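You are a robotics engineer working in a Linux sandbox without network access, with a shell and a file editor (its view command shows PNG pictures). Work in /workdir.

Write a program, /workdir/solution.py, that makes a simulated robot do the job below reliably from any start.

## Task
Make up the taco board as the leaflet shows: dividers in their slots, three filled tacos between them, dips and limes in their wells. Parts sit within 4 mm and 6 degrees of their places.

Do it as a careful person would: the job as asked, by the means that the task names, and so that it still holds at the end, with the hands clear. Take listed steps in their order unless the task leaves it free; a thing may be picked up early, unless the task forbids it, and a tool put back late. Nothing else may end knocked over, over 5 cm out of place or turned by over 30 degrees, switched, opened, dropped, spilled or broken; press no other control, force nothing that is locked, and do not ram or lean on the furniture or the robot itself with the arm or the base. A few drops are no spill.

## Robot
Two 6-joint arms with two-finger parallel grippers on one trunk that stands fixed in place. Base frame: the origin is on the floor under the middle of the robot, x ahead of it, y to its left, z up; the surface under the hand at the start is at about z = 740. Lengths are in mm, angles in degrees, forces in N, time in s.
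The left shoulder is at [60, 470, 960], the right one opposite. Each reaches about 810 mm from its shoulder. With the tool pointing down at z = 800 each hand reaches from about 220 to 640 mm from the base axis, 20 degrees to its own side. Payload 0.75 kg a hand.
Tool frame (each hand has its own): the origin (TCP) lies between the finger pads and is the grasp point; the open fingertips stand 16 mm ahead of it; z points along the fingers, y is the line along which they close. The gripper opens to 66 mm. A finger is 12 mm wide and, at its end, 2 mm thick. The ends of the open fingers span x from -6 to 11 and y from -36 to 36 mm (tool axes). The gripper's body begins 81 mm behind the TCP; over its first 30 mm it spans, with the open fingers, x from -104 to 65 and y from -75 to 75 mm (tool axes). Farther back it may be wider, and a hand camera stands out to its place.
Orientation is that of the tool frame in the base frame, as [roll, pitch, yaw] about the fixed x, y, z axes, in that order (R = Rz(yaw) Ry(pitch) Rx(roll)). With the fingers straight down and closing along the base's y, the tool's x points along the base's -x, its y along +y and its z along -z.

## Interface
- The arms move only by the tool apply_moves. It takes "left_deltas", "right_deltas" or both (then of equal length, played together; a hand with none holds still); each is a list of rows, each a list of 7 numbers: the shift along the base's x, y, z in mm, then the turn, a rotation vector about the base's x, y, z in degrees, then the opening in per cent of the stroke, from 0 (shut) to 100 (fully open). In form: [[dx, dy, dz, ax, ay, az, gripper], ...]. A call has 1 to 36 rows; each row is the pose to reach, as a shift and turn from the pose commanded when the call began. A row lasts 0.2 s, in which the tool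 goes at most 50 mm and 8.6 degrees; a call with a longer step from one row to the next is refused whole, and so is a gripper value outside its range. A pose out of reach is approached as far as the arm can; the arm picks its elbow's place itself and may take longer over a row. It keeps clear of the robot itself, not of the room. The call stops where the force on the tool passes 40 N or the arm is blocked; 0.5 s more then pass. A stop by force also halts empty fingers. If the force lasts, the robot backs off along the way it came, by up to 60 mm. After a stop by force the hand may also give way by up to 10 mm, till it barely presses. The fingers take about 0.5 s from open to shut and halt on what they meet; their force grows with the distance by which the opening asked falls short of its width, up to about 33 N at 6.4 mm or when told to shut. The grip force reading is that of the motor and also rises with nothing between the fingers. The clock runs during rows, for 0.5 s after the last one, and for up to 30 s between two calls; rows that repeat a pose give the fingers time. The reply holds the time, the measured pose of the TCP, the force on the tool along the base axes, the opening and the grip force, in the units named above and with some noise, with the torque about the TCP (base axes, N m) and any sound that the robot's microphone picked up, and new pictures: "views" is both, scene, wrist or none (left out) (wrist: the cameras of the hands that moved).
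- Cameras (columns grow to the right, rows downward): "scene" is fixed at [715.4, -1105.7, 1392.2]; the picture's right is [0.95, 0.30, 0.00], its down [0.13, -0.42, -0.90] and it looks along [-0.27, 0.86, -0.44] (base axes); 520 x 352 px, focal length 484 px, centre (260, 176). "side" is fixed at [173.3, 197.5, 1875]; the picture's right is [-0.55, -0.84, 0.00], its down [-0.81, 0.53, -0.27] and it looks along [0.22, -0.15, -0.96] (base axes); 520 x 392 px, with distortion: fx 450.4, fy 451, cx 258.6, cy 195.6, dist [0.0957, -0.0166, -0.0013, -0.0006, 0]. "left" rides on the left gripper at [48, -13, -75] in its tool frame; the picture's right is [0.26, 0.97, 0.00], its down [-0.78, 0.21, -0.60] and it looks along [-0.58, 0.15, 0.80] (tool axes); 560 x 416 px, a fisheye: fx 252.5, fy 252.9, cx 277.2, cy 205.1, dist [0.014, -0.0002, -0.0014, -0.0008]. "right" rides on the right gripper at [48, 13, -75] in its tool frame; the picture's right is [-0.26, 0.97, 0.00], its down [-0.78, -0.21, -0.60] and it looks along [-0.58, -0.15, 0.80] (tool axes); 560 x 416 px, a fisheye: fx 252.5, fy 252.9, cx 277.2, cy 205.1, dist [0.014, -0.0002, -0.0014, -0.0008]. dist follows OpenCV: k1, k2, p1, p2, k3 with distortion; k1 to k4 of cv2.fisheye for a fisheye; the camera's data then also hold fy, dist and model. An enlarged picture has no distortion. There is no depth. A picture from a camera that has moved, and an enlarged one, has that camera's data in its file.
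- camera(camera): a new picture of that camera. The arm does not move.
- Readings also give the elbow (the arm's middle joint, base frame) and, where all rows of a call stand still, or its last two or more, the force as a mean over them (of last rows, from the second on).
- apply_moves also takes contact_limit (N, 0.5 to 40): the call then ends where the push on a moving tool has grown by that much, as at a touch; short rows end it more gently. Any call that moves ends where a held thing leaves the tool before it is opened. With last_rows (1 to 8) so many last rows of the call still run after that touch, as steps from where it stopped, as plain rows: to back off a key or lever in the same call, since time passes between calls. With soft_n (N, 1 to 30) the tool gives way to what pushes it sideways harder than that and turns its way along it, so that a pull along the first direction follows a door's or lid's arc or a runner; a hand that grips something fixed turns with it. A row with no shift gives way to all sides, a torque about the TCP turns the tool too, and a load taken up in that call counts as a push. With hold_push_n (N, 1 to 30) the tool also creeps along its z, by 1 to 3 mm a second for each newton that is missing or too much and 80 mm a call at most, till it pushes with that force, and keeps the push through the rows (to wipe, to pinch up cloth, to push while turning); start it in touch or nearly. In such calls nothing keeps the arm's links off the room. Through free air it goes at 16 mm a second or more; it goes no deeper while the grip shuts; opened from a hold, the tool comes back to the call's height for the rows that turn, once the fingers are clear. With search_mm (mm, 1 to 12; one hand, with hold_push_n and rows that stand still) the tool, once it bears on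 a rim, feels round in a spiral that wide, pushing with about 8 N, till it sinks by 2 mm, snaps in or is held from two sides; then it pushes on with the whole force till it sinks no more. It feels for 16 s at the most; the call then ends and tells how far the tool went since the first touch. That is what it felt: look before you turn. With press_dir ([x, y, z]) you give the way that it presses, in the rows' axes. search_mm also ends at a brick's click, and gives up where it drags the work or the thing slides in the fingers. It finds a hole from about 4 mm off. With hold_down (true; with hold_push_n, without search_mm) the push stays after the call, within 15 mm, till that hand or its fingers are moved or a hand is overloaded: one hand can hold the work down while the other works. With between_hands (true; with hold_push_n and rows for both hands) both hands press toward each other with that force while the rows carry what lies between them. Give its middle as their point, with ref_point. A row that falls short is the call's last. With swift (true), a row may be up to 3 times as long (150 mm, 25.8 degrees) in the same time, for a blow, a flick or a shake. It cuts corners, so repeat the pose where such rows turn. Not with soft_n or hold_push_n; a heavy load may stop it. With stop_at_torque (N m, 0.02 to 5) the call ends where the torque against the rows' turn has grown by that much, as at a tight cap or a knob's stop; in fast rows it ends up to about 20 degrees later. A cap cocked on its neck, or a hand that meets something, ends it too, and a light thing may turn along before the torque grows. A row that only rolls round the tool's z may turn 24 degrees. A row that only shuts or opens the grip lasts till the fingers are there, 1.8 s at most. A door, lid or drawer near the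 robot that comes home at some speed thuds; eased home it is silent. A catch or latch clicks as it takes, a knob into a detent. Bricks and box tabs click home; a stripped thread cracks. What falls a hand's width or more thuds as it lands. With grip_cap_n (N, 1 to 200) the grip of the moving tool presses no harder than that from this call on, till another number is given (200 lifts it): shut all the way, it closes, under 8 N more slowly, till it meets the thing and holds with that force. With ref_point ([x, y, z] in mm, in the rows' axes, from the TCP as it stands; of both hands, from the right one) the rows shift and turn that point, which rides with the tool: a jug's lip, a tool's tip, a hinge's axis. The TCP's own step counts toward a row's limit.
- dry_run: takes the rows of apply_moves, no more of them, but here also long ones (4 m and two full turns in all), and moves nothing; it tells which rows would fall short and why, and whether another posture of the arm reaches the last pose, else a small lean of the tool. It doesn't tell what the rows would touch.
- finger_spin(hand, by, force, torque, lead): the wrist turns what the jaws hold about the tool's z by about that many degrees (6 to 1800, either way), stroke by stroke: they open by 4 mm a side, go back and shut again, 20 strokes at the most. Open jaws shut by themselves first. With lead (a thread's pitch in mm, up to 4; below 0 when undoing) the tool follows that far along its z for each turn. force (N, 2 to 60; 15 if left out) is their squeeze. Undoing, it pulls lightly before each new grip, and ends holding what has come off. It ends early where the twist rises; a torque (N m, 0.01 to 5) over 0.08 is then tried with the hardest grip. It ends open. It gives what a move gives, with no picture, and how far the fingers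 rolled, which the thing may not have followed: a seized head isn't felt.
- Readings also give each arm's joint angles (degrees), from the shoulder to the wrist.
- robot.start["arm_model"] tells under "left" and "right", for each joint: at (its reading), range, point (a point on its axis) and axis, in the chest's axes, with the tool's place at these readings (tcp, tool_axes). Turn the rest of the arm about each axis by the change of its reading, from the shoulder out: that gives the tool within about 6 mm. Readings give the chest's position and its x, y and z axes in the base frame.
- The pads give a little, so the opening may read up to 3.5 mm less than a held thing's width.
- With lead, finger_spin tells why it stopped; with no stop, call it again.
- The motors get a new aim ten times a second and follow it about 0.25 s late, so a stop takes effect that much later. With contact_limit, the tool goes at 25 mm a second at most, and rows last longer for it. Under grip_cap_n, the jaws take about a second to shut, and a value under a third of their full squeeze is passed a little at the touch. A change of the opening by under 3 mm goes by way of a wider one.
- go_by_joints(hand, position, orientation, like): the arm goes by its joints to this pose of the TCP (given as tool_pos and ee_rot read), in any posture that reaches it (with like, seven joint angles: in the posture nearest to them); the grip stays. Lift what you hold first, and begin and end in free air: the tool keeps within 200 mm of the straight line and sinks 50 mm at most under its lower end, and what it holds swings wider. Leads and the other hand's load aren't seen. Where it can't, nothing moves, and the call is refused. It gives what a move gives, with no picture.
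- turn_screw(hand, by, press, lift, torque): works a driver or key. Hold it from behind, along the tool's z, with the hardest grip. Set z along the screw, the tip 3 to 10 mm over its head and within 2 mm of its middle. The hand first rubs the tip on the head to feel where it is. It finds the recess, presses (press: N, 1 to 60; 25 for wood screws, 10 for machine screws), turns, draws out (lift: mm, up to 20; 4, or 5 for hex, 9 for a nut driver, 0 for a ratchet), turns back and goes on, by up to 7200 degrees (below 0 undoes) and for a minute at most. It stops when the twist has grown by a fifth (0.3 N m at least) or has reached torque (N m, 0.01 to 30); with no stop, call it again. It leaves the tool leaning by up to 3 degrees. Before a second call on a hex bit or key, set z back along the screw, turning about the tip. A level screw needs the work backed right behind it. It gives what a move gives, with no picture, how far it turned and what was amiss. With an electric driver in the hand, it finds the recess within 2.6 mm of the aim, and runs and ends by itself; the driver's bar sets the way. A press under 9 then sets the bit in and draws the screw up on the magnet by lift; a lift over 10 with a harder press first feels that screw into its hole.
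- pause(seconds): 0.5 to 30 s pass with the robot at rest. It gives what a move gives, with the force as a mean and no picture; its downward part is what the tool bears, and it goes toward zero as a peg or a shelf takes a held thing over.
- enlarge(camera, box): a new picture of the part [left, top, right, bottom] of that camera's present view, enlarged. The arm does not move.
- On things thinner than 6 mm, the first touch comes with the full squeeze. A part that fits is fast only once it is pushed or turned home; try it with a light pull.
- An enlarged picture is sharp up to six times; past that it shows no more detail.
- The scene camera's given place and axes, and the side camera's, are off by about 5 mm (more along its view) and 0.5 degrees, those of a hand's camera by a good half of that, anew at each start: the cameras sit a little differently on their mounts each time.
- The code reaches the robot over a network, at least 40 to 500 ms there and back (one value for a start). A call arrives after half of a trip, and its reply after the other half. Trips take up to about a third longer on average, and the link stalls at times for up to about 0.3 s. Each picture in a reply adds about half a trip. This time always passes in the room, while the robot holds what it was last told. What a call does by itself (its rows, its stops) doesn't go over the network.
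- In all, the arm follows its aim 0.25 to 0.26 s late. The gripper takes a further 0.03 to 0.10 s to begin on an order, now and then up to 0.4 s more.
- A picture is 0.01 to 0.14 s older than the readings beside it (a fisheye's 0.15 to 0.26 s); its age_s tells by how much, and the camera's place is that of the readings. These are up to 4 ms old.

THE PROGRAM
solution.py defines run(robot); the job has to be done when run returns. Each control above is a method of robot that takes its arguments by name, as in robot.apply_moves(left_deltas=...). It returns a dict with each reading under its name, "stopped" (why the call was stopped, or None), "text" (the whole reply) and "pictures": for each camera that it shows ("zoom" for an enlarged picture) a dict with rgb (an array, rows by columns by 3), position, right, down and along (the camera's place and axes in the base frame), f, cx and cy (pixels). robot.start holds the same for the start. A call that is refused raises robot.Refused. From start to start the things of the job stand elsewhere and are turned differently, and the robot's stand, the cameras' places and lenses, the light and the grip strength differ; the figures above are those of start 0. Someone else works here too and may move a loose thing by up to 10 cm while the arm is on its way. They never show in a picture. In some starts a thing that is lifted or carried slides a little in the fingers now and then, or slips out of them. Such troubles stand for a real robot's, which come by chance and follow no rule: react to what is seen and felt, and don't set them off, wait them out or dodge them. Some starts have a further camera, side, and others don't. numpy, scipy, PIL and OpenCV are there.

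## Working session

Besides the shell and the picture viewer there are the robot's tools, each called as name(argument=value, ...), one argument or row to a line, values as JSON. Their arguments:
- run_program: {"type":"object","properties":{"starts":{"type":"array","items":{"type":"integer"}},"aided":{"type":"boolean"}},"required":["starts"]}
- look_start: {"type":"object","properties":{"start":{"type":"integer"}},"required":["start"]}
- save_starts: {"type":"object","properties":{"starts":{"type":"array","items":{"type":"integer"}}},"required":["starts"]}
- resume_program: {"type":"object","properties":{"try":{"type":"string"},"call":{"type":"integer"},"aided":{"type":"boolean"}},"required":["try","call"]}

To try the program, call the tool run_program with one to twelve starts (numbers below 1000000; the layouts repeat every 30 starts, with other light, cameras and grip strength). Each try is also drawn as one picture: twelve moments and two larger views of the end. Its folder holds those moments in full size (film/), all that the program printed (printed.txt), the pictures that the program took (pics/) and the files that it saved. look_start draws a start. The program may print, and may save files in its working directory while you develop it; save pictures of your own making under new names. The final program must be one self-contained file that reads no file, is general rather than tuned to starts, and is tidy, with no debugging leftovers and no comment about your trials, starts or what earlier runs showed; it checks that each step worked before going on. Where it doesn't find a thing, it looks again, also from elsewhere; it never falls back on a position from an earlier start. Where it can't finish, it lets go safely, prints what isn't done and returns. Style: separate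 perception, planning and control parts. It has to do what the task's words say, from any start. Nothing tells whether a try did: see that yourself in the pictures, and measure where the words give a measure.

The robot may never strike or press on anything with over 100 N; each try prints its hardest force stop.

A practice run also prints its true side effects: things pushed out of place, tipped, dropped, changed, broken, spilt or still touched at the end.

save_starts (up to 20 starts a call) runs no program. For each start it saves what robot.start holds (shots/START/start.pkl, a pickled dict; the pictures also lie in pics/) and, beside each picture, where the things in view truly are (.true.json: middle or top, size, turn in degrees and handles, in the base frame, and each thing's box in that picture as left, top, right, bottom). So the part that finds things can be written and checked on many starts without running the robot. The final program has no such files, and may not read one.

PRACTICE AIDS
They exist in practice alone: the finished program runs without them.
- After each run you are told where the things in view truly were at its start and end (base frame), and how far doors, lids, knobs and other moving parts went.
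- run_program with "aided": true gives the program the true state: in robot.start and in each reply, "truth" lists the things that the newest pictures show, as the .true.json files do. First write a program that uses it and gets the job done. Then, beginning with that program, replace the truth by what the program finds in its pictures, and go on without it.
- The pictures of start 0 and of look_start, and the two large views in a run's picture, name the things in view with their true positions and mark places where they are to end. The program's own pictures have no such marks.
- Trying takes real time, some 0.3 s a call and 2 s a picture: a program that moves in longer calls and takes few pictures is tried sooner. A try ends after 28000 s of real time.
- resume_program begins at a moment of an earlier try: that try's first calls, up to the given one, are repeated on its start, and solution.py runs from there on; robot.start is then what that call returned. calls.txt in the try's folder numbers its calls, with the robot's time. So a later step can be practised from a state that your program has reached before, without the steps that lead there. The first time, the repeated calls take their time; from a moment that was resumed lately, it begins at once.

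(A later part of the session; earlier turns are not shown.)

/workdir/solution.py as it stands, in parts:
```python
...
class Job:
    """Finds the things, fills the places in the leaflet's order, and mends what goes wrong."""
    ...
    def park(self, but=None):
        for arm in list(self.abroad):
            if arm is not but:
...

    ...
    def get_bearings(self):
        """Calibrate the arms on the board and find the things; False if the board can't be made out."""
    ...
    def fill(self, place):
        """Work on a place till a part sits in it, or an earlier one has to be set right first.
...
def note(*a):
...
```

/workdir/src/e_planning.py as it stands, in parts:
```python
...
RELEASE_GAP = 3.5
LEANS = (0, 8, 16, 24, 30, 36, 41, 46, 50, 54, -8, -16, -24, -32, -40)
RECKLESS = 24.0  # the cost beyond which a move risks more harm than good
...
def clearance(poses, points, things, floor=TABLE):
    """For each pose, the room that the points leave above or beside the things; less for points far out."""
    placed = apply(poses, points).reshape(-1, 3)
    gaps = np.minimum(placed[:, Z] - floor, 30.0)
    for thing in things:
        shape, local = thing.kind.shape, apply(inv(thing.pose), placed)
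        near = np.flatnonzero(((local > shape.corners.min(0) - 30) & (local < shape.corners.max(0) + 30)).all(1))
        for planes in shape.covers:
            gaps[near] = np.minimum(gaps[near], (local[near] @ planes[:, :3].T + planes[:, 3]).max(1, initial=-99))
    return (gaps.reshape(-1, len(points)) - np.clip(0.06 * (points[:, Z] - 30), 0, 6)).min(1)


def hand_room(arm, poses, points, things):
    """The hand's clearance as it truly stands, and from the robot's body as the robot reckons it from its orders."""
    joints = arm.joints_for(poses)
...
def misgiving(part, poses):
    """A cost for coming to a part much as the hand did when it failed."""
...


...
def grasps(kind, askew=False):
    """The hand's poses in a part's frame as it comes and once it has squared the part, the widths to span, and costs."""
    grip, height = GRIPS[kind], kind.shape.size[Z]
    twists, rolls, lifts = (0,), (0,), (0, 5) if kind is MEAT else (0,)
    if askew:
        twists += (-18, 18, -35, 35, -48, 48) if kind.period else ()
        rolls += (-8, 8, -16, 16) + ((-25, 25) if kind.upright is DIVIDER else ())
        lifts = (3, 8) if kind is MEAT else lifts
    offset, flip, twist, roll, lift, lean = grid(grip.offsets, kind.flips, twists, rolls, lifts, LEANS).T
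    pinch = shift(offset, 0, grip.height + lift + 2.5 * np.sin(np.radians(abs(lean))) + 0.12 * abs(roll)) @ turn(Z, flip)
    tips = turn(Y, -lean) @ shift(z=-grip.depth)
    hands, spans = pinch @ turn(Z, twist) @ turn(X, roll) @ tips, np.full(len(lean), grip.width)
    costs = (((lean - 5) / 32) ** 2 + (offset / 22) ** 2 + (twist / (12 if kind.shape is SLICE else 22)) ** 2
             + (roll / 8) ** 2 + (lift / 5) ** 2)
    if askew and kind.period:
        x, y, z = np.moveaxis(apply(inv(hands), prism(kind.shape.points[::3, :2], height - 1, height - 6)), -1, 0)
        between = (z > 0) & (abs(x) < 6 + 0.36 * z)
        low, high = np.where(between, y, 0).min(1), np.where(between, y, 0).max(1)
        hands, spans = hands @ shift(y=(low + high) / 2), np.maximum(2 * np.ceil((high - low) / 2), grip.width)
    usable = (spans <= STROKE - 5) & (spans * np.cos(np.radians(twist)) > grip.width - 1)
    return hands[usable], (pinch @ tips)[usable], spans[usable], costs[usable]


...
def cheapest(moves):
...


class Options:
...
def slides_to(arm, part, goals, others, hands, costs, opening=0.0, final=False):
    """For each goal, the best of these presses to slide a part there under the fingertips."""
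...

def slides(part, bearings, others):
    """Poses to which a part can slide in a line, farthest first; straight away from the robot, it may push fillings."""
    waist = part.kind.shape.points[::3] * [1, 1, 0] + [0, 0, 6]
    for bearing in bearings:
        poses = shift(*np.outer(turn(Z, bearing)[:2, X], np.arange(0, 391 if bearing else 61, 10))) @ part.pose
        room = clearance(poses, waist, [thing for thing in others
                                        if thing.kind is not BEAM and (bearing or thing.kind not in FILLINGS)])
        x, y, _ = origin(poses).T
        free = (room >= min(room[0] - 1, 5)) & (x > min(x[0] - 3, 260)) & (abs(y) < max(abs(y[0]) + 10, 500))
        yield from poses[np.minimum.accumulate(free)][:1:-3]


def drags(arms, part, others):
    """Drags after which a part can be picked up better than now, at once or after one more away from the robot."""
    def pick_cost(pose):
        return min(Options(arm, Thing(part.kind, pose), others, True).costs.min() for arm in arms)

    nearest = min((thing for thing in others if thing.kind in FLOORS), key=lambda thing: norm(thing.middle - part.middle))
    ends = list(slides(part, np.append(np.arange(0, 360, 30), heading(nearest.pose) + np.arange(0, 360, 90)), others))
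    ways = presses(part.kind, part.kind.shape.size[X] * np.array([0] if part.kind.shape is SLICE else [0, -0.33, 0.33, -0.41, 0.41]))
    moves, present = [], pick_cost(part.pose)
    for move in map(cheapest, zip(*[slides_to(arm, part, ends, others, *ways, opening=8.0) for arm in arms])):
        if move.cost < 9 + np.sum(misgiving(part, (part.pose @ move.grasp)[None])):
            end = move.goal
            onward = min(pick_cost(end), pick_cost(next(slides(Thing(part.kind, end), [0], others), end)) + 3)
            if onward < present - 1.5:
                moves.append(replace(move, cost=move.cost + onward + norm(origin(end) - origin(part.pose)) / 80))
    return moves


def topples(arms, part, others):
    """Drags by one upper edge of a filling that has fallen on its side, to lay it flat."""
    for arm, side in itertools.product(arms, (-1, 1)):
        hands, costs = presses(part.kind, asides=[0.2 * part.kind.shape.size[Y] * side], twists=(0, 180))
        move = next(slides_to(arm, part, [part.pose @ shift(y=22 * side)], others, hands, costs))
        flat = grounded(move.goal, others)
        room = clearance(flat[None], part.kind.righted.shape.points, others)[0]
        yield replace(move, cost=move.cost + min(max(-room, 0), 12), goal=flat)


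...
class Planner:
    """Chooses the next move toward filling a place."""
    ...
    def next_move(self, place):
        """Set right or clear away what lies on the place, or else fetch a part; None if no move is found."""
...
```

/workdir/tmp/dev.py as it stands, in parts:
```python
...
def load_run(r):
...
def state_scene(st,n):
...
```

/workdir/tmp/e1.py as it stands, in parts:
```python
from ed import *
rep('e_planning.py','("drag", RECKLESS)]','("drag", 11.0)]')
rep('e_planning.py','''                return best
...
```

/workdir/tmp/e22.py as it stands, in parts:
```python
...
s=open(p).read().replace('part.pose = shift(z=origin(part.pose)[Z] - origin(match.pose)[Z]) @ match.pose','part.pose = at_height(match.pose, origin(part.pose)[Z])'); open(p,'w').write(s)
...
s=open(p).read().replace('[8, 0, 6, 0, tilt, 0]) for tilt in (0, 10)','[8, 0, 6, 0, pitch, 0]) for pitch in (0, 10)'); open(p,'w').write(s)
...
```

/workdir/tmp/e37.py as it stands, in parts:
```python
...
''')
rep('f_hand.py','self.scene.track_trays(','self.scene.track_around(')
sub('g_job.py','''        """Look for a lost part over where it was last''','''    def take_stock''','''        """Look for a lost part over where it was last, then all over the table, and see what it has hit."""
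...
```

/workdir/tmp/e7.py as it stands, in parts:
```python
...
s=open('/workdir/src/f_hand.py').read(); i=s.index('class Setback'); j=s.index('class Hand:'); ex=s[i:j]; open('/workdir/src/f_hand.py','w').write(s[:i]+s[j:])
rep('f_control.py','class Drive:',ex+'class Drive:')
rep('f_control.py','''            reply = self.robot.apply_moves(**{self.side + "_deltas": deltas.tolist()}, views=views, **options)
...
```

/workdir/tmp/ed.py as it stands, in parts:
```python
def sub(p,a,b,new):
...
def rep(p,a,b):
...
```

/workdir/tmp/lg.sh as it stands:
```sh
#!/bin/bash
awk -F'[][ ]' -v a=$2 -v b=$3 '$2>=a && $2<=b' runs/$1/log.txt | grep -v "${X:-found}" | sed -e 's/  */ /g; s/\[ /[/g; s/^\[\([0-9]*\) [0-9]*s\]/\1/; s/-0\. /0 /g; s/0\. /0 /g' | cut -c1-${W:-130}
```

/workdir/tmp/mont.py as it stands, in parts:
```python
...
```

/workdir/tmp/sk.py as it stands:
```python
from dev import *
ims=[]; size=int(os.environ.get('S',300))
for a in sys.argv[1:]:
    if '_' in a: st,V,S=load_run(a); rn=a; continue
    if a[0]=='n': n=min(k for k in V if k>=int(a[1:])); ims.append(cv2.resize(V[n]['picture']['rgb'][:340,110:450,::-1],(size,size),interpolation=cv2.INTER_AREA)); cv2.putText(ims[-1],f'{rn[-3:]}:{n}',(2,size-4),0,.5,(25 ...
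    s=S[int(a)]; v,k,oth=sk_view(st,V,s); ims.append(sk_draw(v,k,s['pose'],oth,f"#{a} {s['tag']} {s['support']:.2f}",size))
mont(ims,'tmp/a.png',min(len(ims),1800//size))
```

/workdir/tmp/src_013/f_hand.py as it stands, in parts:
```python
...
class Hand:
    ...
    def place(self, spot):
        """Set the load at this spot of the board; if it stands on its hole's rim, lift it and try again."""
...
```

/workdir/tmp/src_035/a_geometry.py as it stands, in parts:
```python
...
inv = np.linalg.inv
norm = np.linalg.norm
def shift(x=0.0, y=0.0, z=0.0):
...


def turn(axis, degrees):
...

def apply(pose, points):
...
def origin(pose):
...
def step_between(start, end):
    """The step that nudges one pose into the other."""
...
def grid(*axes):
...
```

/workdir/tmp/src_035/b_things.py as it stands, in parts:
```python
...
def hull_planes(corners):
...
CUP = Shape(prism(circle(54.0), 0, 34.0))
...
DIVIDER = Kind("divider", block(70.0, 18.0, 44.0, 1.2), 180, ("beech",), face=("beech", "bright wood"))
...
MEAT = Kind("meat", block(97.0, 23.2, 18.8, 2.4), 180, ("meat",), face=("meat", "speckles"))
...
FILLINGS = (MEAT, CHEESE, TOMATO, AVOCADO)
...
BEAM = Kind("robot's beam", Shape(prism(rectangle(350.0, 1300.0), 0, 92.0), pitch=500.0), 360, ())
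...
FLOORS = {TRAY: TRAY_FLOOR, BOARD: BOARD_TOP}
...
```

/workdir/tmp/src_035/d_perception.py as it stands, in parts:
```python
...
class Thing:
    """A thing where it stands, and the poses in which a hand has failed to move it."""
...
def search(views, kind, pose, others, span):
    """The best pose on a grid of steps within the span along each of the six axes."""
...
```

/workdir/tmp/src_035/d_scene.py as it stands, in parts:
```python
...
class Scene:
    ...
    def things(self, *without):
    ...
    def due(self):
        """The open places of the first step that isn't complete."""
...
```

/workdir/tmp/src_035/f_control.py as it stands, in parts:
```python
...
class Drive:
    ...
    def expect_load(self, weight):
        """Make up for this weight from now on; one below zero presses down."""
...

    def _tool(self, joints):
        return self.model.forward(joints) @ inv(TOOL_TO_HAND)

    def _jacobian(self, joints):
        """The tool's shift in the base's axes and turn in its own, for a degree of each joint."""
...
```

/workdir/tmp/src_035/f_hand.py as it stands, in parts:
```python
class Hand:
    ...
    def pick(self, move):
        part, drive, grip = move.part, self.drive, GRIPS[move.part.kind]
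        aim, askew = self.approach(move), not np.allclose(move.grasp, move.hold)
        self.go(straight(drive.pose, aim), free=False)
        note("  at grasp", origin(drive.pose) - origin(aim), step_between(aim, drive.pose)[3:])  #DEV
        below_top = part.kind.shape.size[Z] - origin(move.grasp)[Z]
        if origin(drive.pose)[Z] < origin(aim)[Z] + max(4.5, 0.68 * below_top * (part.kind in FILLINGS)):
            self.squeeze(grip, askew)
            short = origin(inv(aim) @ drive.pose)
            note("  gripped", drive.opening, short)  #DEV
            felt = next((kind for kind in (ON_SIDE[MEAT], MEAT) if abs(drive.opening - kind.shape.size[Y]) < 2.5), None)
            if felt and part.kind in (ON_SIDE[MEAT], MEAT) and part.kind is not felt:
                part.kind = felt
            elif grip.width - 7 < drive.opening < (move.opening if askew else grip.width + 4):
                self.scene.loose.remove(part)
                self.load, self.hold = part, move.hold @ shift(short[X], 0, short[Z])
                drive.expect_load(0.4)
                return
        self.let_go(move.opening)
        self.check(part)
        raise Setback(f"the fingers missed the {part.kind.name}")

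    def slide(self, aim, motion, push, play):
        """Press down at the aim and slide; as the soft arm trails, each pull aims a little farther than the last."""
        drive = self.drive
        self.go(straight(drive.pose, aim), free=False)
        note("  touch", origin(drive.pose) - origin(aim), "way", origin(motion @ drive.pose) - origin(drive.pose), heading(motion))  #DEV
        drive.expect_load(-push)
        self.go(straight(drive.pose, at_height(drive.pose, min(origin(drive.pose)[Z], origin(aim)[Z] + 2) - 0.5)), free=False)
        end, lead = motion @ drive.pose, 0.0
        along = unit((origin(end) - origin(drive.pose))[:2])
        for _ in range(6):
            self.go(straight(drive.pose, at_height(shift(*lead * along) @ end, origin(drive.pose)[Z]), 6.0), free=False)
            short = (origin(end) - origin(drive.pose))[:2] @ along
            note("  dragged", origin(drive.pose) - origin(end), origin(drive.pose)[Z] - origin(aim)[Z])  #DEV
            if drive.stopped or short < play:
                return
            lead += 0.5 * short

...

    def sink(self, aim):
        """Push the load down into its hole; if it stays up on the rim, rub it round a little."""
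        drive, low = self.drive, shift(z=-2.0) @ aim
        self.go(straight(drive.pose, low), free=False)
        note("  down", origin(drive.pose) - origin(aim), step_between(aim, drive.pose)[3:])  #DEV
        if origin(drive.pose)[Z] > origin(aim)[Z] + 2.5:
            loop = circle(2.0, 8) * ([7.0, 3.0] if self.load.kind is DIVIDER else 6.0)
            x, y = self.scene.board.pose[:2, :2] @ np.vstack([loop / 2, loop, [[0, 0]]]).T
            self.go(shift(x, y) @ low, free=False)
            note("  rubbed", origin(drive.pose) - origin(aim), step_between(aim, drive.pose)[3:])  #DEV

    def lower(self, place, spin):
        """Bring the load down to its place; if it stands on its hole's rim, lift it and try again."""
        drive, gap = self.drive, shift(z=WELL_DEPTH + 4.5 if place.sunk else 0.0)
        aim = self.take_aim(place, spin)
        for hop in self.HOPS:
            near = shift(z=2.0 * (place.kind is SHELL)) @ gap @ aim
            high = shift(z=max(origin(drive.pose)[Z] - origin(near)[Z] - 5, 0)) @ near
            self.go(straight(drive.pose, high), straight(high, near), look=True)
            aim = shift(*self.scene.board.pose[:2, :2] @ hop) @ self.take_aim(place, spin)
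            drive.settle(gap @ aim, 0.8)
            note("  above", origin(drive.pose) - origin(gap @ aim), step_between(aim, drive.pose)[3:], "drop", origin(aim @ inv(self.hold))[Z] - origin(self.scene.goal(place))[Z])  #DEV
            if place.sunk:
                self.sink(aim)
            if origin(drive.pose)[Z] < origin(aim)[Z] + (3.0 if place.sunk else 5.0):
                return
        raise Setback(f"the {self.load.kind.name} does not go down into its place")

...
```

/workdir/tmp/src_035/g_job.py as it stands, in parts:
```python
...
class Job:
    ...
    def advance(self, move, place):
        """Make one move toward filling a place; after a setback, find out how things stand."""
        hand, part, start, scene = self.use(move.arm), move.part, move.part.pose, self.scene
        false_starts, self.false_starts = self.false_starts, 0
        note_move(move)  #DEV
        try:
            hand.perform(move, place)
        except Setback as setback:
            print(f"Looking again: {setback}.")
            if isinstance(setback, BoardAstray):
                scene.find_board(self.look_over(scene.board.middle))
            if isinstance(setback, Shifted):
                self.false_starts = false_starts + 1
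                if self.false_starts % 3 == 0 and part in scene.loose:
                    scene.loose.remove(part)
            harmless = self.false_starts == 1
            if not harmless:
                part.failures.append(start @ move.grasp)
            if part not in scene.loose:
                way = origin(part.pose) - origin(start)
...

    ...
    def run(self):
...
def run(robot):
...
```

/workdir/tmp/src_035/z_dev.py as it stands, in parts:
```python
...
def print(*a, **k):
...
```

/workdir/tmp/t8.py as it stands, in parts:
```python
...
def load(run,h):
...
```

```bash
cd /workdir/tmp; export OMP_NUM_THREADS=1; cat > e40.py <<'E'
from ed import *
rep('e_planning.py',"LEANS = (0, 8, 16, 24, 30, 36, 41, 46, 50, 54, -8","LEANS = (0, 8, 16, 24, 30, 36, 41, 46, 50, 54, 57, -8")
rep('e_planning.py',"""    twists, rolls, lifts = (0,), (0,), (0, 5) if kind is MEAT else (0,)
""","""    twists, rolls, lifts = (0,), (0,), (0, 5) if kind is MEAT else (0, 4) if kind.shape is CUP else (0,)
""")
rep('e_planning.py',"""    tips = turn(Y, -lean) @ shift(z=-grip.depth)
""","""    tips = turn(Y, -lean) @ shift(z=0.6 * lift * (kind.shape is CUP) - grip.depth)
""")
sub('e_planning.py',"def slides(part, bearings, others):","def drags(",'''def overhang(points, things):
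    """How far each point lies outside the sure part of the table, which ends at the front of the trays."""
    corners = np.vstack([apply(thing.pose, thing.kind.shape.corners)[:, :2] for thing in things if thing.kind in FLOORS])
    bounds = hull_planes((corners[:, None] + grid([0, 300], [-150, 150])).reshape(-1, 2))
    return (points[:, :2] @ bounds[:, :2].T + bounds[:, 2]).max(1)


def slides(part, bearings, others):
    """Poses to which a part can slide in a line, farthest first; straight away from the robot, it may push fillings."""
    waist = part.kind.shape.points[::3] * [1, 1, 0] + [0, 0, 6]
    for bearing in bearings:
        poses = shift(*np.outer(turn(Z, bearing)[:2, X], np.arange(0, 391 if bearing else 61, 10))) @ part.pose
        room = clearance(poses, waist, [thing for thing in others
                                        if thing.kind is not BEAM and (bearing or thing.kind not in FILLINGS)])
        outside, aside = overhang(origin(poses), others), abs(origin(poses)[:, Y])
        free = (room >= min(room[0] - 1, 5)) & (outside < max(outside[0] + 4, 0)) & (aside < max(aside[0] + 10, 500))
        yield from poses[np.minimum.accumulate(free)][:1:-3]


''')
rep('f_hand.py',"""    def sink(self, aim):
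        \"\"\"Push the load down into its hole; if it stays up on the rim, rub it round a little.\"\"\"
        drive, low = self.drive, shift(z=-2.0) @ aim
""","""    def sink(self, aim):
        \"\"\"Push the load down into its hole, rubbing it round if it stays up on the rim; False if it doesn't go in.\"\"\"
        drive, low = self.drive, shift(z=-2.0) @ aim
        highest = origin(aim)[Z] + (2.8 if self.load.kind is DIVIDER else 4.5)
""")
rep('f_hand.py',"        if origin(drive.pose)[Z] > origin(aim)[Z] + 2.5:\n","        if origin(drive.pose)[Z] > highest:\n")
rep('f_hand.py',"""step_between(aim, drive.pose)[3:])  #DEV

    def lower(""","""step_between(aim, drive.pose)[3:])  #DEV
        return origin(drive.pose)[Z] <= highest

    def lower(""")
rep('f_hand.py',"""            if place.sunk:
                self.sink(aim)
            if origin(drive.pose)[Z] < origin(aim)[Z] + (3.0 if place.sunk else 5.0):
""","""            if self.sink(aim) if place.sunk else origin(drive.pose)[Z] < origin(aim)[Z] + 5.0:
""")
E
python3 e40.py; cd ..; cat > tmp/t44.py <<'E'
from dev import *
import re
for f in sorted(glob.glob('runs/0[23][0-9]_*/log.txt')):
    if int(f[5:8]) not in (24,25,29,35): continue
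    ns=[int(m[1]) for m in re.finditer(r'\[(\d+) \d+s\] move .* drag \S+ \S+ \[ *(\d+)',open(f).read()) if int(m[2])<330]
    if f[14:17]=='384': ns+=[422]
    if f[14:17]=='331': ns=ns[:1]+ns[-3:]
    if not ns: continue
    st,V,S=load_run(f[5:17])
    for n in ns:
        arms,sc=state_scene(st,n); t=time.time(); m=Planner(arms,sc).next_move(sc.due()[0])
        print(f[14:17],n,round(time.time()-t,1),*([m.part.kind.name,m.arm.side,m.manner,round(m.cost,1),origin(m.part.pose)[:2].round(),origin(m.goal)[:2].round(),Rotation.from_matrix(m.grasp[:3,:3]).as_euler("ZXY",True).round(),overhang(origin(np.array([m.part.pose,m.goal])),sc.things()).round()] if m else [None]),flush=True)
E
python3 tmp/t44.py
```

```text
301 255 113.4 tomato slice right drag 6.8 [ 196. -259.] [ 196. -459.] [120.   0.  32.] [27. 29.]
301 266 97.2 tomato slice right drag 6.0 [ 194. -311.] [ 194. -451.] [120.   0.  32.] [25. 25.]
301 273 103.5 tomato slice right drag 4.1 [ 195. -333.] [ 247. -363.] [120.   0.  24.] [ 24. -28.]
305 319 68.2 tomato slice right drag 2.6 [ 302. -304.] [ 300. -124.] [-75.   0.   0.] [18. 20.]
309 274 60.5 avocado slice right drag 2.4 [ 314. -286.] [ 316. -436.] [-75.   0.   8.] [13. 13.]
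316 280 119.1 tomato slice right drag 0.6 [ 302. -206.] [ 322. -206.] [120.   0.   0.] [-29. -49.]
Still running in the background as job /tmp/bash_jobs.1000/e4e3baf212d9 (pid 14798).
```

```bash
cd /workdir; kill -- -$(cat /tmp/bash_jobs.1000/e4e3baf212d9/pid); top -bn1 | head -12 | tail -6; export OMP_NUM_THREADS=1; cat > tmp/t45.py <<'E'
from dev import *
import cProfile,pstats
st,V,S=load_run('035_*335'); arms,sc=state_scene(st,398)
cProfile.run('m=Planner(arms,sc).next_move(sc.due()[0])','tmp/prof'); pstats.Stats('tmp/prof').sort_stats('cumtime').print_stats(24)
print(m.manner,m.cost,origin(m.goal))
E
python3 tmp/t45.py | cut -c1-130 | tail -27
```

```text
  PID USER      PR  NI    VIRT    RES    SHR S  %CPU  %MEM     TIME+ COMMAND
    1 root      10 -10   68804  15532  10204 S   0.0   0.4   4:28.58 process_a+
    2 root      20   0       0      0      0 S   0.0   0.0   0:00.02 kthreadd
    3 root      20   0       0      0      0 S   0.0   0.0   0:00.00 pool_work+
    4 root       0 -20       0      0      0 I   0.0   0.0   0:00.00 kworker/R+
    5 root       0 -20       0      0      0 I   0.0   0.0   0:00.00 kworker/R+
        1    0.000    0.000   63.185   63.185 {built-in method builtins.exec}
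        1    0.000    0.000   63.184   63.184 <string>:1(<module>)
        1    0.000    0.000   63.184   63.184 /workdir/src/e_planning.py:404(next_move)
        2    0.000    0.000   63.181   31.591 /workdir/src/e_planning.py:447(_fetch)
        4    0.000    0.000   63.181   15.795 /workdir/src/e_planning.py:433(_moves)
     6390    0.065    0.000   60.109    0.009 /workdir/src/e_planning.py:76(hand_room)
        1    0.001    0.001   59.663   59.663 /workdir/src/e_planning.py:361(drags)
       92    0.203    0.002   59.527    0.647 /workdir/src/e_planning.py:135(pick_costs)
       88    0.011    0.000   59.430    0.675 /workdir/src/e_planning.py:194(__init__)
    12865   18.179    0.001   58.136    0.005 /workdir/src/e_planning.py:64(clearance)
 3289/235    0.005    0.000   58.012    0.247 {built-in method builtins.min}
       39    0.000    0.000   57.862    1.484 /workdir/src/e_planning.py:363(pick_cost)
      117    0.001    0.000   57.862    0.495 /workdir/src/e_planning.py:364(<genexpr>)
   970184   22.603    0.000   22.603    0.000 {method 'reduce' of 'numpy.ufunc' objects}
   206754    0.127    0.000   19.394    0.000 {method 'all' of 'numpy.ndarray' objects}
   219730   12.234    0.000   12.586    0.000 /workdir/src/a_geometry.py:43(apply)
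   542787    0.252    0.000    3.104    0.000 {method 'max' of 'numpy.ndarray' objects}
        2    0.001    0.000    2.073    1.036 /workdir/src/e_planning.py:253(relays)
     6942    0.158    0.000    1.986    0.000 /workdir/src/c_arm.py:66(joints_for)
       40    0.001    0.000    1.664    0.042 /workdir/src/e_planning.py:314(slides_to)
       78    0.002    0.000    1.646    0.021 /workdir/src/e_planning.py:306(press_costs)


drag 2.6826797053887756 [ 297.92 -115.78  740.  ]
```

```bash
cd /workdir/tmp; export OMP_NUM_THREADS=1; sed -n 43,46p ../src/a_geometry.py; cat > e41.py <<'E'
from ed import *
sub('e_planning.py',"    placed = apply(poses, points).reshape(-1, 3)\n","    return (gaps.reshape",'''    placed = apply(poses, points).reshape(-1, 3)
    x, y, z = placed.T.copy()
    gaps = np.minimum(z - floor, 30.0)
    for thing in things:
        corners = apply(thing.pose, thing.kind.shape.corners)
        low, high = corners.min(0) - 30, corners.max(0) + 30
        near = np.flatnonzero((z < high[Z]) & (x > low[X]) & (x < high[X]) & (y > low[Y]) & (y < high[Y]))
        if len(near):
            local = apply(inv(thing.pose), placed[near]).T
            for planes in thing.kind.shape.covers:
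                gaps[near] = np.minimum(gaps[near], (planes[:, :3] @ local + planes[:, 3:]).max(0))
''')
sub('e_planning.py',"    moves, present = [], pick_cost(part.pose)\n","def topples(",'''    offers = [(move.cost + norm(origin(move.goal) - origin(part.pose)) / 80, move)
              for move in map(cheapest, zip(*[slides_to(arm, part, ends, others, *ways, opening=8.0) for arm in arms]))
              if move.cost < 9 + np.sum(misgiving(part, (part.pose @ move.grasp)[None]))]
    moves, present = [], pick_cost(part.pose)
    for cost, move in sorted(offers, key=lambda offer: offer[0]):
        if moves and cost > cheapest(moves).cost - 0.5:
            break
        onward = min(pick_cost(move.goal), pick_cost(next(slides(Thing(part.kind, move.goal), [0], others), move.goal)) + 3)
        if onward < present - 1.5:
            moves.append(replace(move, cost=cost + onward))
    return moves


''')
E
python3 e41.py; cd ..; timeout 560 python3 tmp/t44.py
```

```text
def apply(pose, points):
    return points @ np.swapaxes(pose[..., :3, :3], -1, -2) + pose[..., None, :3, 3]


301 255 20.2 tomato slice right drag 6.8 [ 196. -259.] [ 196. -459.] [120.   0.  32.] [27. 29.]
301 266 17.7 tomato slice right drag 6.0 [ 194. -311.] [ 194. -451.] [120.   0.  32.] [25. 25.]
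301 273 15.8 tomato slice right drag 4.1 [ 195. -333.] [ 247. -363.] [120.   0.  24.] [ 24. -28.]
305 319 9.7 tomato slice right drag 2.6 [ 302. -304.] [ 300. -124.] [-75.   0.   0.] [18. 20.]
309 274 9.5 avocado slice right drag 2.4 [ 314. -286.] [ 316. -436.] [-75.   0.   8.] [13. 13.]
316 280 2.4 tomato slice right drag 0.6 [ 302. -206.] [ 322. -206.] [120.   0.   0.] [-29. -49.]
325 77 23.6 lying divider right drag 2.3 [ 311. -197.] [311. -67.] [-30.   0.   0.] [11. 10.]
325 78 10.3 lying divider right drag 2.9 [ 304. -211.] [ 316. -401.] [-60.  -0.   8.] [16. 14.]
325 85 10.2 lying divider right drag 2.9 [ 302. -214.] [ 313. -404.] [-60.  -0.   8.] [18. 16.]
327 249 34.4 cheese right drag 6.5 [ 199. -170.] [201.  30.] [-90.   0.  24.] [24. 22.]
327 258 11.0 cheese left drag 1.4 [201.  28.] [261.  28.] [-90.   0.  16.] [ 22. -38.]
331 263 19.8 tomato slice right drag 6.8 [ 196. -260.] [ 196. -460.] [120.   0.  32.] [26. 28.]
331 294 15.3 tomato slice right drag 5.9 [ 192. -318.] [ 192. -458.] [75.  0. 32.] [24. 24.]
331 301 9.7 tomato slice right drag 2.0 [ 194. -318.] [ 272. -273.] [90.  0. 32.] [ 22. -56.]
331 311 16.0 tomato slice right drag 3.9 [ 203. -316.] [ 255. -346.] [90.  0. 16.] [ 13. -39.]
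335 398 7.7 tomato slice right drag 2.7 [ 301. -306.] [ 298. -116.] [135.   0.   0.] [17. 20.]
337 198 5.0 tomato slice right drag 0.7 [ 280. -158.] [ 270. -175.] [-90.   0.   0.] [-62. -52.]
337 247 2.1 tomato slice right drag 0.7 [ 272. -430.] [ 282. -447.] [165.   0.   8.] [-46. -55.]
349 291 3.5 avocado slice right drag 1.1 [ 307. -100.] [ 333. -115.] [165.   0.  24.] [-43. -69.]
384 336 8.4 tomato slice right drag 1.7 [ 306. -245.] [ 306. -335.] [105.   0.   8.] [16. 17.]
384 422 0.1 salsa dip right carry 4.6 [ 577. -285.] [621.  33.] [-30.   0. -54.] [-178. -297.]
```

```bash
cd /workdir; X='settle\|tray\|board board\|fallen\|gauged\|opened\|near' W=110 tmp/lg.sh '035_*331' 263 345 | sed 's/tomato slice //; s/Looking again: //' | tr '\n' '|'; export OMP_NUM_THREADS=1;  S=300 python3 tmp/sk.py '035_*331' n265 n272 n290 n295 n308 n320
```

```text
263 move right drag 6.93 8.0 [196.1 -259.8 740 ] [196.1 -469.8 740 ] [120 0 32.] [3.2 -5.6 16.2]|264 #213 locate [-5.7 -6.1 0 0 0 -0.8] 0.6 0.93 1.0|264 PRINT the stands otherwise than expected.|264 move right drag 8.02 8.0 [191.5 -252.7 740 ] [191.5 -462.7 740 ] [120 0 32.] [3.2 -5.6 16.2]|265 #215 locate [-0.1 -0.1 0 0 0 -0.1] 0.6 0.91 1.0|268 touch [-0.7 -1.1 -1.4] way [0.1 -209.9 0 ] 0.0|271 dragged [1.5 0.9 -0.2] -2.79|272 #216 locate [-1.8 -2.1 0 0 0 -1.4] 0.07 0.0 1.0|272 PRINT the is not where it was expected.|275 found [190.2 -267.5 740 ] -106.57 0.0 1.36|275 move right drag 7.46 8.0 [190.2 -267.5 740 ] [190.2 -347.5 740 ] [105. 0 32.] [1.7 -6.2 16.2]|276 #218 locate [-1.6 1. 0 0 0 1. ] 0.64 0.93 1.0|279 touch [-0.8 -0.6 0.7] way [-1.4 -81.4 0 ] 0.0|281 dragged [1.8 1.2 0.9] 0.34|282 #219 locate [-28. -6.2 0 0 0 -1.4] 0.65 0.95 0.69|282 move right drag 6.62 8.0 [192.3 -318.9 740 ] [192.3 -468.9 740 ] [120 0 32.] [3.2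 -5.6 16.2]|283 #221 locate [-1.5 1. 0.2 0 0 0.7] 0.57 0.94 1.0|286 touch [-0.6 0 0.5] way [-1.4 -151.1 0 ] 0.0|289 dragged [1.6 0.7 0.4] -0.13|290 #222 locate [-4.8 -3. 0 0 0 -6.2] 0.09 0.0 1.0|290 PRINT the is not where it was expected.|293 found [191.7 -318.2 747.8] -108.3 10.92 1.41|293 move right drag 4.69 8.0 [191.7 -318.2 747.8] [191.7 -348.2 747.8] [90 0 32.] [0 -6.4 16.2]|294 #224 locate [0 0 0 0 0 -0.] 0.54 0.95 1.0|294 PRINT the stands otherwise than expected.|294 move right drag 4.71 8.0 [191.8 -317.6 747.8] [191.7 -347.6 747.8] [90 0 32.] [0 -6.4 16.2]|295 #226 locate [-0.1 1.5 -0.2 0 0 -0.8] 0.5 0.91 1.0|298 touch [-0.4 -0.5 -0.2] way [-1.3 -29.8 0 ] 0.0|300 dragged [3. 0 -1.] -3.36|301 #227 locate [-29.1 -6.4 0.2 0 0 -3.4] 0.36 0.92 0.74|301 move right drag 2.03 8.0 [194.3 -317.9 747.8] [272.2 -272.9 747.8] [90 0 32.] [0 -6.4 16.2]|302 #229 locate [0.8 -1.1 -0.1 0 0 2.7] 0.48 0.93 1.0|305 touch [-0.5 -0.1 -0.5] way [79.8 45.1 0 ] 0.0|307 dragged [-4.1 -1.9 -0.2] -3.06|308 #230 locate [-21.8 2.5 0.7 0 0 3.1] 0.19 -0.0 0.71|308 PRINT the is not where it was expected.|311 found [203.4 -316.2 740 ] -95.71 0.0 1.46|311 found salsa dip [408.4 -245.1 744. ] -0.92 0.0 0.88|311 move right drag 3.85 8.0 [203.4 -316.2 740 ] [255.4 -346.2 740 ] [90 0 16.] [0 -6.5 14.1]|312 #232 locate [-0.9 -0.6 0.1 0 0 -0.2] 0.63 0.92 1.0|315 touch [-0.3 -0.7 0 ] way [52.7 -30.9 0 ] 0.0|317 dragged [-2.5 -0.3 -1.6] -2.8|318 #233 locate [-7.4 -11.3 0.2 0 0 -1. ] 0.66 0.88 1.0|318 move right carry 7.2 39.0 [244.8 -337.7 740 ] [369. 39.2 764.7] [-162. 8. -8.] [-0.5 0.1 5.3]|319 #236 locate [-0.1 -0.5 0.1 0 0 -0.1] 0.74 0.86 0.8|321 #237 locate [-0.6 -0.2 0.2 0 0 0.1] 0.61 0.93 0.87|322 at grasp [-0.9 -1. 0.3] [0.2 0.2 -0.2]|323 gripped 22.3 [-1. 0.2 -0.8]|324 carried [0.5 -1.2 0.8] 21.4|324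 #238 held-slid [5.4 0.2 6.6 -0.1 -2.7 -3.5] 0.45 0.74 0.72|327 #239 locate [-7.1 0.4 -0.1 0 0 -4.6] 0.57 0.91 1.0|328 move left carry-final 1.01 39.0 [372. 48. 764.7] [417.7 128.5 799.3] [0 0 0.] [0 0 4.]|329 #240 locate [1.8 2.7 -0.3 0 0 0.2] 0.55 0.93 1.0|331 #241 locate [0.6 0.3 0.1 0 0 -0.4] 0.64 0.96 0.78|332 at grasp [0.5 -1. 1.1] [0 -0.2 -0.1]|333 gripped 19.7 [2. -0.1 0.9]|335 carried [0.9 -0.3 0.5] 19.7|335 #242 held-slid [-2.6 0 5. 0 1.6 0.6] 0.62 0.95 0.7|335 #244 locate shell [0.2 0.3 -0.6 0 0 0.4] 0.62 0.63 0.54|336 #245 held [0 -0.1 0.1 0 0 0.2] 0.54 0.92 0.69|336 #247 locate shell [-0.3 -0.4 -1.4 0 0 -0.6] 0.59 0.62 0.52|336 above [0.2 -0.4 0.9] [-0.2 -0.1 0.5] drop 16.62|338 #249 locate shell [0.3 0 -0.7 0 0 0.2] 0.59 0.44 1.0|338 #250 locate [2.1 1.5 -0.4 0 0 0.1] 0.41 0.53 1.0|338 #251 layer meat [0 -0.8 0 0 0 0.1] 0.62 0.33 0.14|338 #252 layer cheese [-0.2 0.1 0 0 0 0 ] 0.56 -0.18 0.73|338 RESULT [1.7 0.7 -0.1 0.1] [0.1 0.2 -0.5 -0.1] [-0.5 -0.9 0 0.1]|339 move lime right carry 1.08 60.0 [360.7 -379. 740 ] [370.1 39.1 765. ] [60 0 -8.] [0.6 1. 17.4]|340 #253 locate lime [0.6 0.6 -0.1 0 0 0 ] 0.56 0.57 1.0|342 #254 locate lime [0 0.3 -0.7 0 0 0 ] 0.39 0.75 1.0|343 at grasp [-0.7 0.5 -0.2] [0.1 0.1 0.2]|344 gripped 43.6 [0.9 2. -0.9]|345 carried [-0.3 0.3 0.4] 43.6|345 #255 held-slid lime [-0.2 0.3 0 -0.4 1.9 0 ] 0.52 0.87 0.69|
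```

View /workdir/tmp/a.png

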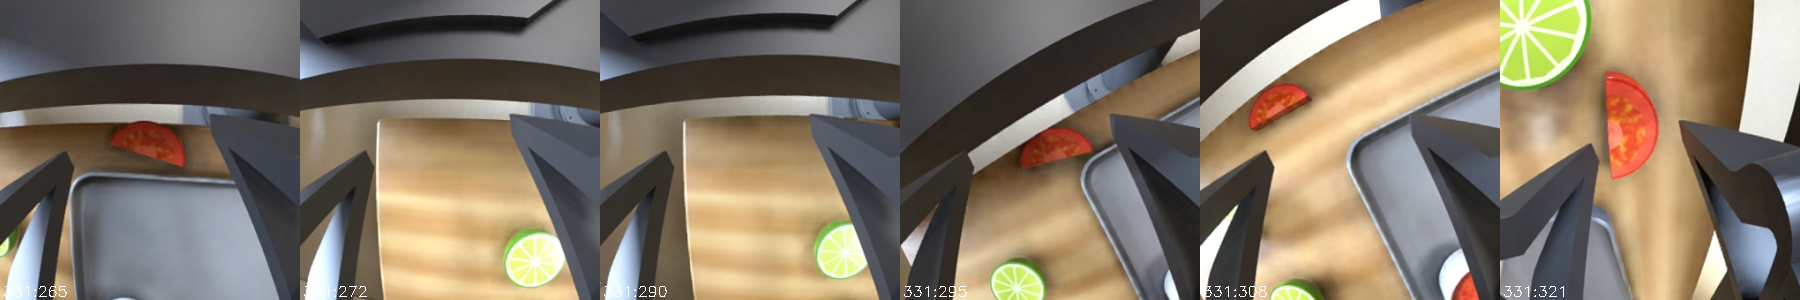

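```bash
cd /workdir; cat > tmp/t46.py <<'E'
import glob,re,numpy as np
v=lambda s:np.array(list(map(float,s.split())))
for f in sorted(glob.glob('runs/0[23][0-9]_*/log.txt')):
    if int(f[5:8]) not in (22,24,25,29,35): continue
    for blk in re.split(r'(?=\[\d+ \d+s\] move )',open(f).read())[1:]:
        m=re.match(r'\[(\d+) \d+s\] move (.*?) (left|right) drag \S+ \S+ \[(.*?)\] \[(.*?)\] \[(.*?)\]',blk)
        if m and ' touch ' in blk:
            a,b=v(m[4]),v(m[5]); after=blk.split(' touch ')[1]; l=re.search(r'locate '+m[2].replace(' on its side','')+r' \[(.*?)\] (\S+)',after); g=re.search(r'gauged \[(.*?)\]',blk)
            r=np.hypot(a[0]-60,a[1]-(470 if m[3]=='left' else -470))
            print(f[14:17],m[1],m[2][:6],'r',round(r),'lean',v(m[6])[2],'way',round(np.linalg.norm(b-a)),'gz',g and v(g[1])[2],'touch',v(after[1:].split(']')[0])[2],'z',re.findall(r'dragged .*\] (\S+)',after),'LOST' if 'not where' in after else l and ('left',round(np.linalg.norm(v(l[1])[:2]))))
E
python3 tmp/t46.py
```

```text
35/ 176 meat r 516 lean 85.8 way 30 gz None touch 0.2 z ['-6.15'] ('left', 3)
35/ 183 meat r 527 lean 85.9 way 30 gz None touch -0.2 z ['-4.33'] ('left', 3)
35/ 190 meat r 514 lean 85.9 way 30 gz None touch 0.8 z ['-3.37'] ('left', 4)
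35/ 197 meat r 525 lean 85.9 way 30 gz None touch 0.9 z ['-6.34'] ('left', 3)
35/ 204 meat r 512 lean 85.9 way 30 gz None touch 0.5 z ['-3.52'] ('left', 2)
35/ 211 meat r 524 lean 85.9 way 30 gz None touch -0.1 z ['-1.54'] ('left', 2)
35/ 218 meat r 510 lean 85.9 way 30 gz None touch -0.5 z ['-4.07'] ('left', 3)
35/ 226 meat r 523 lean 86.0 way 30 gz None touch -2.0 z ['-2.27'] ('left', 2)
35/ 233 meat r 509 lean 86.0 way 30 gz None touch -0.2 z ['-3.66'] ('left', 17)
35/ 240 meat r 520 lean 86.0 way 30 gz None touch -0.3 z ['-2.16'] ('left', 2)
35/ 247 meat r 506 lean 86.0 way 30 gz None touch -0.0 z ['-3.42'] ('left', 3)
35/ 254 meat r 517 lean 86.0 way 30 gz None touch 1.2 z ['-1.7'] ('left', 2)
35/ 261 meat r 503 lean 86.0 way 30 gz None touch -1.0 z ['-3.2'] ('left', 3)
35/ 268 meat r 516 lean 86.0 way 30 gz None touch 0.1 z ['-2.3'] ('left', 2)
35/ 275 meat r 502 lean 86.1 way 30 gz None touch 0.2 z ['-3.35'] ('left', 8)
35/ 282 meat r 515 lean 86.0 way 30 gz None touch -2.2 z ['-2.41'] ('left', 1)
35/ 289 meat r 501 lean 86.0 way 30 gz None touch 0.9 z ['-3.92'] ('left', 3)
35/ 296 meat r 513 lean 86.0 way 30 gz None touch -0.0 z ['-2.28'] ('left', 2)
35/ 303 meat r 499 lean 86.1 way 30 gz None touch -2.2 z ['-3.89'] ('left', 6)
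35/ 310 meat r 510 lean 86.1 way 30 gz None touch -1.2 z ['-3.07'] ('left', 2)
35/ 317 meat r 496 lean 86.1 way 30 gz None touch -1.1 z ['-4.18'] ('left', 7)
35/ 324 meat r 509 lean 86.1 way 30 gz None touch -0.4 z ['-3.57'] ('left', 1)
35/ 331 meat r 495 lean 86.1 way 30 gz None touch 0.3 z ['-4.61'] ('left', 7)
35/ 338 meat r 508 lean 86.1 way 30 gz None touch -0.7 z ['-3.59'] ('left', 2)
35/ 345 meat r 494 lean 86.1 way 30 gz None touch -0.4 z ['-3.19'] ('left', 15)
35/ 352 meat r 506 lean 86.1 way 30 gz None touch -1.0 z ['-3.19'] ('left', 8)
35/ 359 meat r 520 lean 86.1 way 30 gz None touch 0.4 z ['-2.87'] ('left', 2)
35/ 366 meat r 504 lean 86.1 way 30 gz None touch 1.0 z ['-5.0'] ('left', 4)
35/ 373 meat r 518 lean 86.2 way 30 gz None touch -0.2 z ['-2.45'] ('left', 3)
35/ 380 meat r 503 lean 86.2 way 30 gz None touch -0.1 z ['-4.79'] ('left', 4)
49/ 409 meat r 720 lean -41.0 way 70 gz None touch 3.1 z ['-18.51'] LOST
51/ 434 avocad r 462 lean 0.0 way 20 gz None touch -0.0 z ['-1.76'] ('left', 3)
51/ 457 avocad r 465 lean 8.0 way 120 gz None touch 4.8 z ['3.65'] ('left', 12)
51/ 470 avocad r 406 lean 0.0 way 90 gz None touch 2.2 z ['0.33', '0.2'] ('left', 12)
58/ 165 cheese r 519 lean -16.0 way 60 gz None touch 0.2 z ['-6.92'] ('left', 10)
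58/ 255 meat r 537 lean 87.0 way 30 gz None touch 0.0 z ['-3.23'] ('left', 4)
58/ 262 meat r 527 lean 5.3 way 30 gz None touch -0.0 z ['-2.89'] ('left', 17)
58/ 269 meat r 518 lean -9.5 way 30 gz None touch -0.6 z ['-6.32', '-6.4', '-5.7', '-6.68'] ('left', 25)
58/ 279 meat r 513 lean -22.6 way 30 gz None touch 0.4 z ['-4.93', '-4.45', '-6.62'] LOST
58/ 301 meat r 518 lean 88.4 way 30 gz None touch 1.3 z ['1.78', '8.89', '16.21'] LOST
58/ 313 meat r 514 lean 92.5 way 30 gz None touch 1.5 z ['-6.46', '-2.34', '-3.07'] LOST
58/ 391 meat r 540 lean 73.1 way 30 gz None touch -0.1 z ['-3.56', '-3.35', '-2.95'] LOST
300 253 tomato r 684 lean -30.0 way 130 gz None touch 0.8 z ['-0.26'] ('left', 13)
301 255 tomato r 252 lean 32.0 way 210 gz None touch 0.0 z ['-0.9'] LOST
301 266 tomato r 208 lean 24.0 way 30 gz None touch 0.5 z ['0.38'] ('left', 8)
301 273 tomato r 192 lean 32.0 way 60 gz None touch 0.3 z ['-1.72'] ('left', 11)
305 200 meat r 717 lean -41.0 way 60 gz None touch 0.2 z ['-0.18'] ('left', 3)
305 319 tomato r 294 lean 8.0 way 20 gz None touch -0.3 z ['-1.17'] ('left', 8)
319 168 meat r 720 lean -41.0 way 60 gz None touch 1.5 z ['1.57'] ('left', 1)
319 175 meat r 660 lean -24.0 way 40 gz None touch 1.1 z ['0.83'] ('left', 4)
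309 274 avocad r 313 lean 8.0 way 20 gz None touch 0.3 z ['0.78'] ('left', 8)
311 207 meat r 538 lean 0.0 way 90 gz None touch 16.3 z ['2.52'] ('left', 13)
312 148 meat r 708 lean -36.0 way 110 gz None touch 2.9 z ['3.22'] ('left', 3)
316 280 tomato r 358 lean 0.0 way 20 gz None touch 0.0 z ['-1.39'] ('left', 3)
325 67 lying  r 570 lean -8.0 way 90 gz 2.7 touch 0.5 z ['-13.94'] LOST
325 78 lying  r 356 lean 0.0 way 20 gz -0.9 touch -1.6 z ['-10.95'] ('left', 16)
325 85 lying  r 352 lean 0.0 way 40 gz -0.7 touch -0.1 z ['-7.42'] LOST
326 212 cheese r 694 lean -36.0 way 40 gz 1.1 touch 2.9 z ['2.7', '2.61'] ('left', 3)
327 249 cheese r 331 lean 24.0 way 200 gz 2.7 touch 0.8 z ['-2.3'] ('left', 2)
327 258 cheese r 464 lean 16.0 way 60 gz 2.2 touch 0.9 z ['0.47'] ('left', 5)
328 149 meat r 716 lean -41.0 way 30 gz -0.7 touch 6.5 z ['6.75'] ('left', 5)
328 237 cheese r 659 lean -24.0 way 50 gz 1.5 touch 3.0 z ['2.73'] ('left', 3)
334 249 cheese r 621 lean -16.0 way 20 gz 2.0 touch 1.4 z ['1.52'] ('left', 2)
354 174 meat r 733 lean -41.0 way 30 gz 3.0 touch 6.6 z ['-10.67'] LOST
330 261 tomato r 684 lean -30.0 way 160 gz -3.8 touch 2.3 z ['1.83'] ('left', 28)
331 264 tomato r 254 lean 32.0 way 210 gz 2.2 touch -1.4 z ['-2.79'] LOST
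331 275 tomato r 241 lean 32.0 way 80 gz -1.4 touch 0.7 z ['0.34'] ('left', 29)
331 282 tomato r 201 lean 32.0 way 150 gz 2.8 touch 0.5 z ['-0.13'] LOST
331 294 tomato r 201 lean 32.0 way 30 gz -4.5 touch -0.2 z ['-3.36'] ('left', 30)
331 301 tomato r 203 lean 32.0 way 90 gz -4.6 touch -0.5 z ['-3.06'] LOST
331 311 tomato r 210 lean 16.0 way 60 gz 1.4 touch 0.0 z ['-2.8'] ('left', 14)
332 166 meat r 711 lean -40.0 way 30 gz -3.3 touch 5.4 z ['5.21'] ('left', 5)
335 241 meat r 717 lean -40.0 way 40 gz -7.4 touch 4.0 z ['4.01'] ('left', 6)
335 398 tomato r 292 lean 8.0 way 40 gz -6.6 touch 2.4 z ['1.8'] LOST
337 198 tomato r 382 lean 0.0 way 20 gz 3.5 touch -0.4 z ['-3.26'] ('left', 9)
337 247 tomato r 216 lean 8.0 way 20 gz -0.1 touch -0.2 z ['-0.94'] ('left', 6)
342 145 meat r 707 lean -40.0 way 40 gz -3.7 touch 5.5 z ['5.54'] ('left', 3)
342 173 meat o r 478 lean 0.0 way 22 gz 1.3 touch 1.0 z ['-5.56'] ('left', 9)
349 143 meat r 720 lean -40.0 way 70 gz -5.9 touch 0.8 z ['-14.23'] LOST
349 153 meat r 613 lean -16.0 way 50 gz -2.9 touch 3.3 z ['-5.98'] ('left', 34)
349 291 avocad r 445 lean 24.0 way 30 gz 2.2 touch -0.3 z ['-4.32'] ('left', 14)
364 133 meat r 727 lean -40.0 way 270 gz -2.0 touch 4.8 z ['3.61', '3.96'] ('left', 1)
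384 191 meat r 734 lean -43.0 way 30 gz -2.0 touch 6.5 z ['5.95'] ('left', 3)
384 336 tomato r 334 lean 0.0 way 20 gz 2.1 touch -0.5 z ['-1.95'] ('left', 6)
```

```bash
cd /workdir/tmp; export OMP_NUM_THREADS=1; cat > e42.py <<'E'
from ed import *
rep('e_planning.py',"grid([0, 300], [-150, 150])","grid([0, 300], [-125, 125])")
rep('f_control.py',"""    def _tool(self, joints):
""",'''    def bear_down(self, force, depth):
        """From now on press down with this force, or with more where the arm is too stiff to give by that depth."""
        levers = self._jacobian(self.joints)[Z]
        self.expect_load(-max(force, depth / (levers * np.degrees(levers) @ self.SOFTNESS)))

    def _tool(self, joints):
''')
rep('f_hand.py',"        drive.expect_load(-push)\n","        drive.bear_down(push, 5.0)\n        note('  push', drive.learnt[drive.LOAD])  #DEV\n")
rep('f_hand.py',"        end, lead = motion @ drive.pose, 0.0\n","        end, lead = motion @ drive.pose, 0.0\n        note('  pressed', origin(drive.pose) - origin(aim))  #DEV\n")
E
python3 e42.py; cd ..; cat > tmp/xfill.py <<'E'

def _xrun(job):
    job.get_bearings(); job.fill(job.scene.due()[0]); job.park()
Job.run = _xrun
E
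python3 tmp/res.py '035_*335' 398; cat tmp/xfill.py >> solution.py
```

```text
2426 solution.py
resume at call 397
```

resume_program(
  try="035_start335",
  call=397,
)

```text
start 335: the program ran to its end; ended at 1765 s after 82 calls; force stops 0; side effects: tb topping2 broken; picture: runs/037_start335/film.png
truly, at the start (base frame, mm): taco board middle [505.0, 59.0, 752.0], turned -88.0 degrees; taco divider middle [409.0, 468.0, 766.0], turned -90.0 degrees; taco divider middle [409.0, 408.0, 766.0], turned -90.0 degrees; taco divider middle [434.0, 349.0, 766.0], turned -81.0 degrees; taco divider middle [409.0, 288.0, 766.0], turned -90.0 degrees; stand-up shell middle [569.0, 463.0, 774.0], turned -90.0 degrees; taco meat portion middle [758.0, -281.0, 750.0], turned 166.0 degrees; cheese stick middle [604.0, -187.0, 750.0], turned -114.0 degrees; tomato slice middle [368.0, -213.0, 750.0], turned 179.0 degrees; stand-up shell middle [569.0, 378.0, 774.0], turned -90.0 degrees; taco meat portion middle [442.0, -482.0, 750.0], turned 81.0 degrees; cheese stick middle [463.0, -203.0, 750.0], turned -23.0 degrees; avocado slice middle [335.0, 176.0, 746.0], turned -174.0 degrees; stand-up shell middle [561.0, 299.0, 774.0], turned -75.0 degrees; taco meat portion middle [597.0, -290.0, 754.0], turned -90.0 degrees; cheese stick middle [479.0, -290.0, 750.0], turned -90.0 degrees
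truly, at the end (base frame, mm): taco board middle [504.0, 59.0, 752.0], turned -88.0 degrees; taco divider middle [533.0, 195.0, 776.0], turned -88.0 degrees; taco divider middle [538.0, -8.0, 776.0], turned 92.0 degrees; taco divider middle [535.0, 127.0, 776.0], turned -88.0 degrees; taco divider middle [537.0, 60.0, 776.0], turned -88.0 degrees; stand-up shell middle [537.0, 161.0, 794.0], turned -88.0 degrees; taco meat portion middle [539.0, 25.0, 777.0], turned -88.0 degrees; cheese stick middle [540.0, 24.0, 793.0], turned -87.0 degrees; tomato slice middle [536.0, 162.0, 805.0], turned -87.0 degrees; stand-up shell middle [538.0, 95.0, 794.0], turned -88.0 degrees; taco meat portion middle [536.0, 95.0, 777.0], turned -88.0 degrees; cheese stick middle [537.0, 159.0, 793.0], turned 95.0 degrees; avocado slice middle [537.0, 95.0, 805.0], turned -88.0 degrees; stand-up shell middle [540.0, 25.0, 794.0], turned -88.0 degrees; taco meat portion middle [535.0, 161.0, 777.0], turned 91.0 degrees; cheese stick middle [539.0, 94.0, 793.0], turned 93.0 degrees
```

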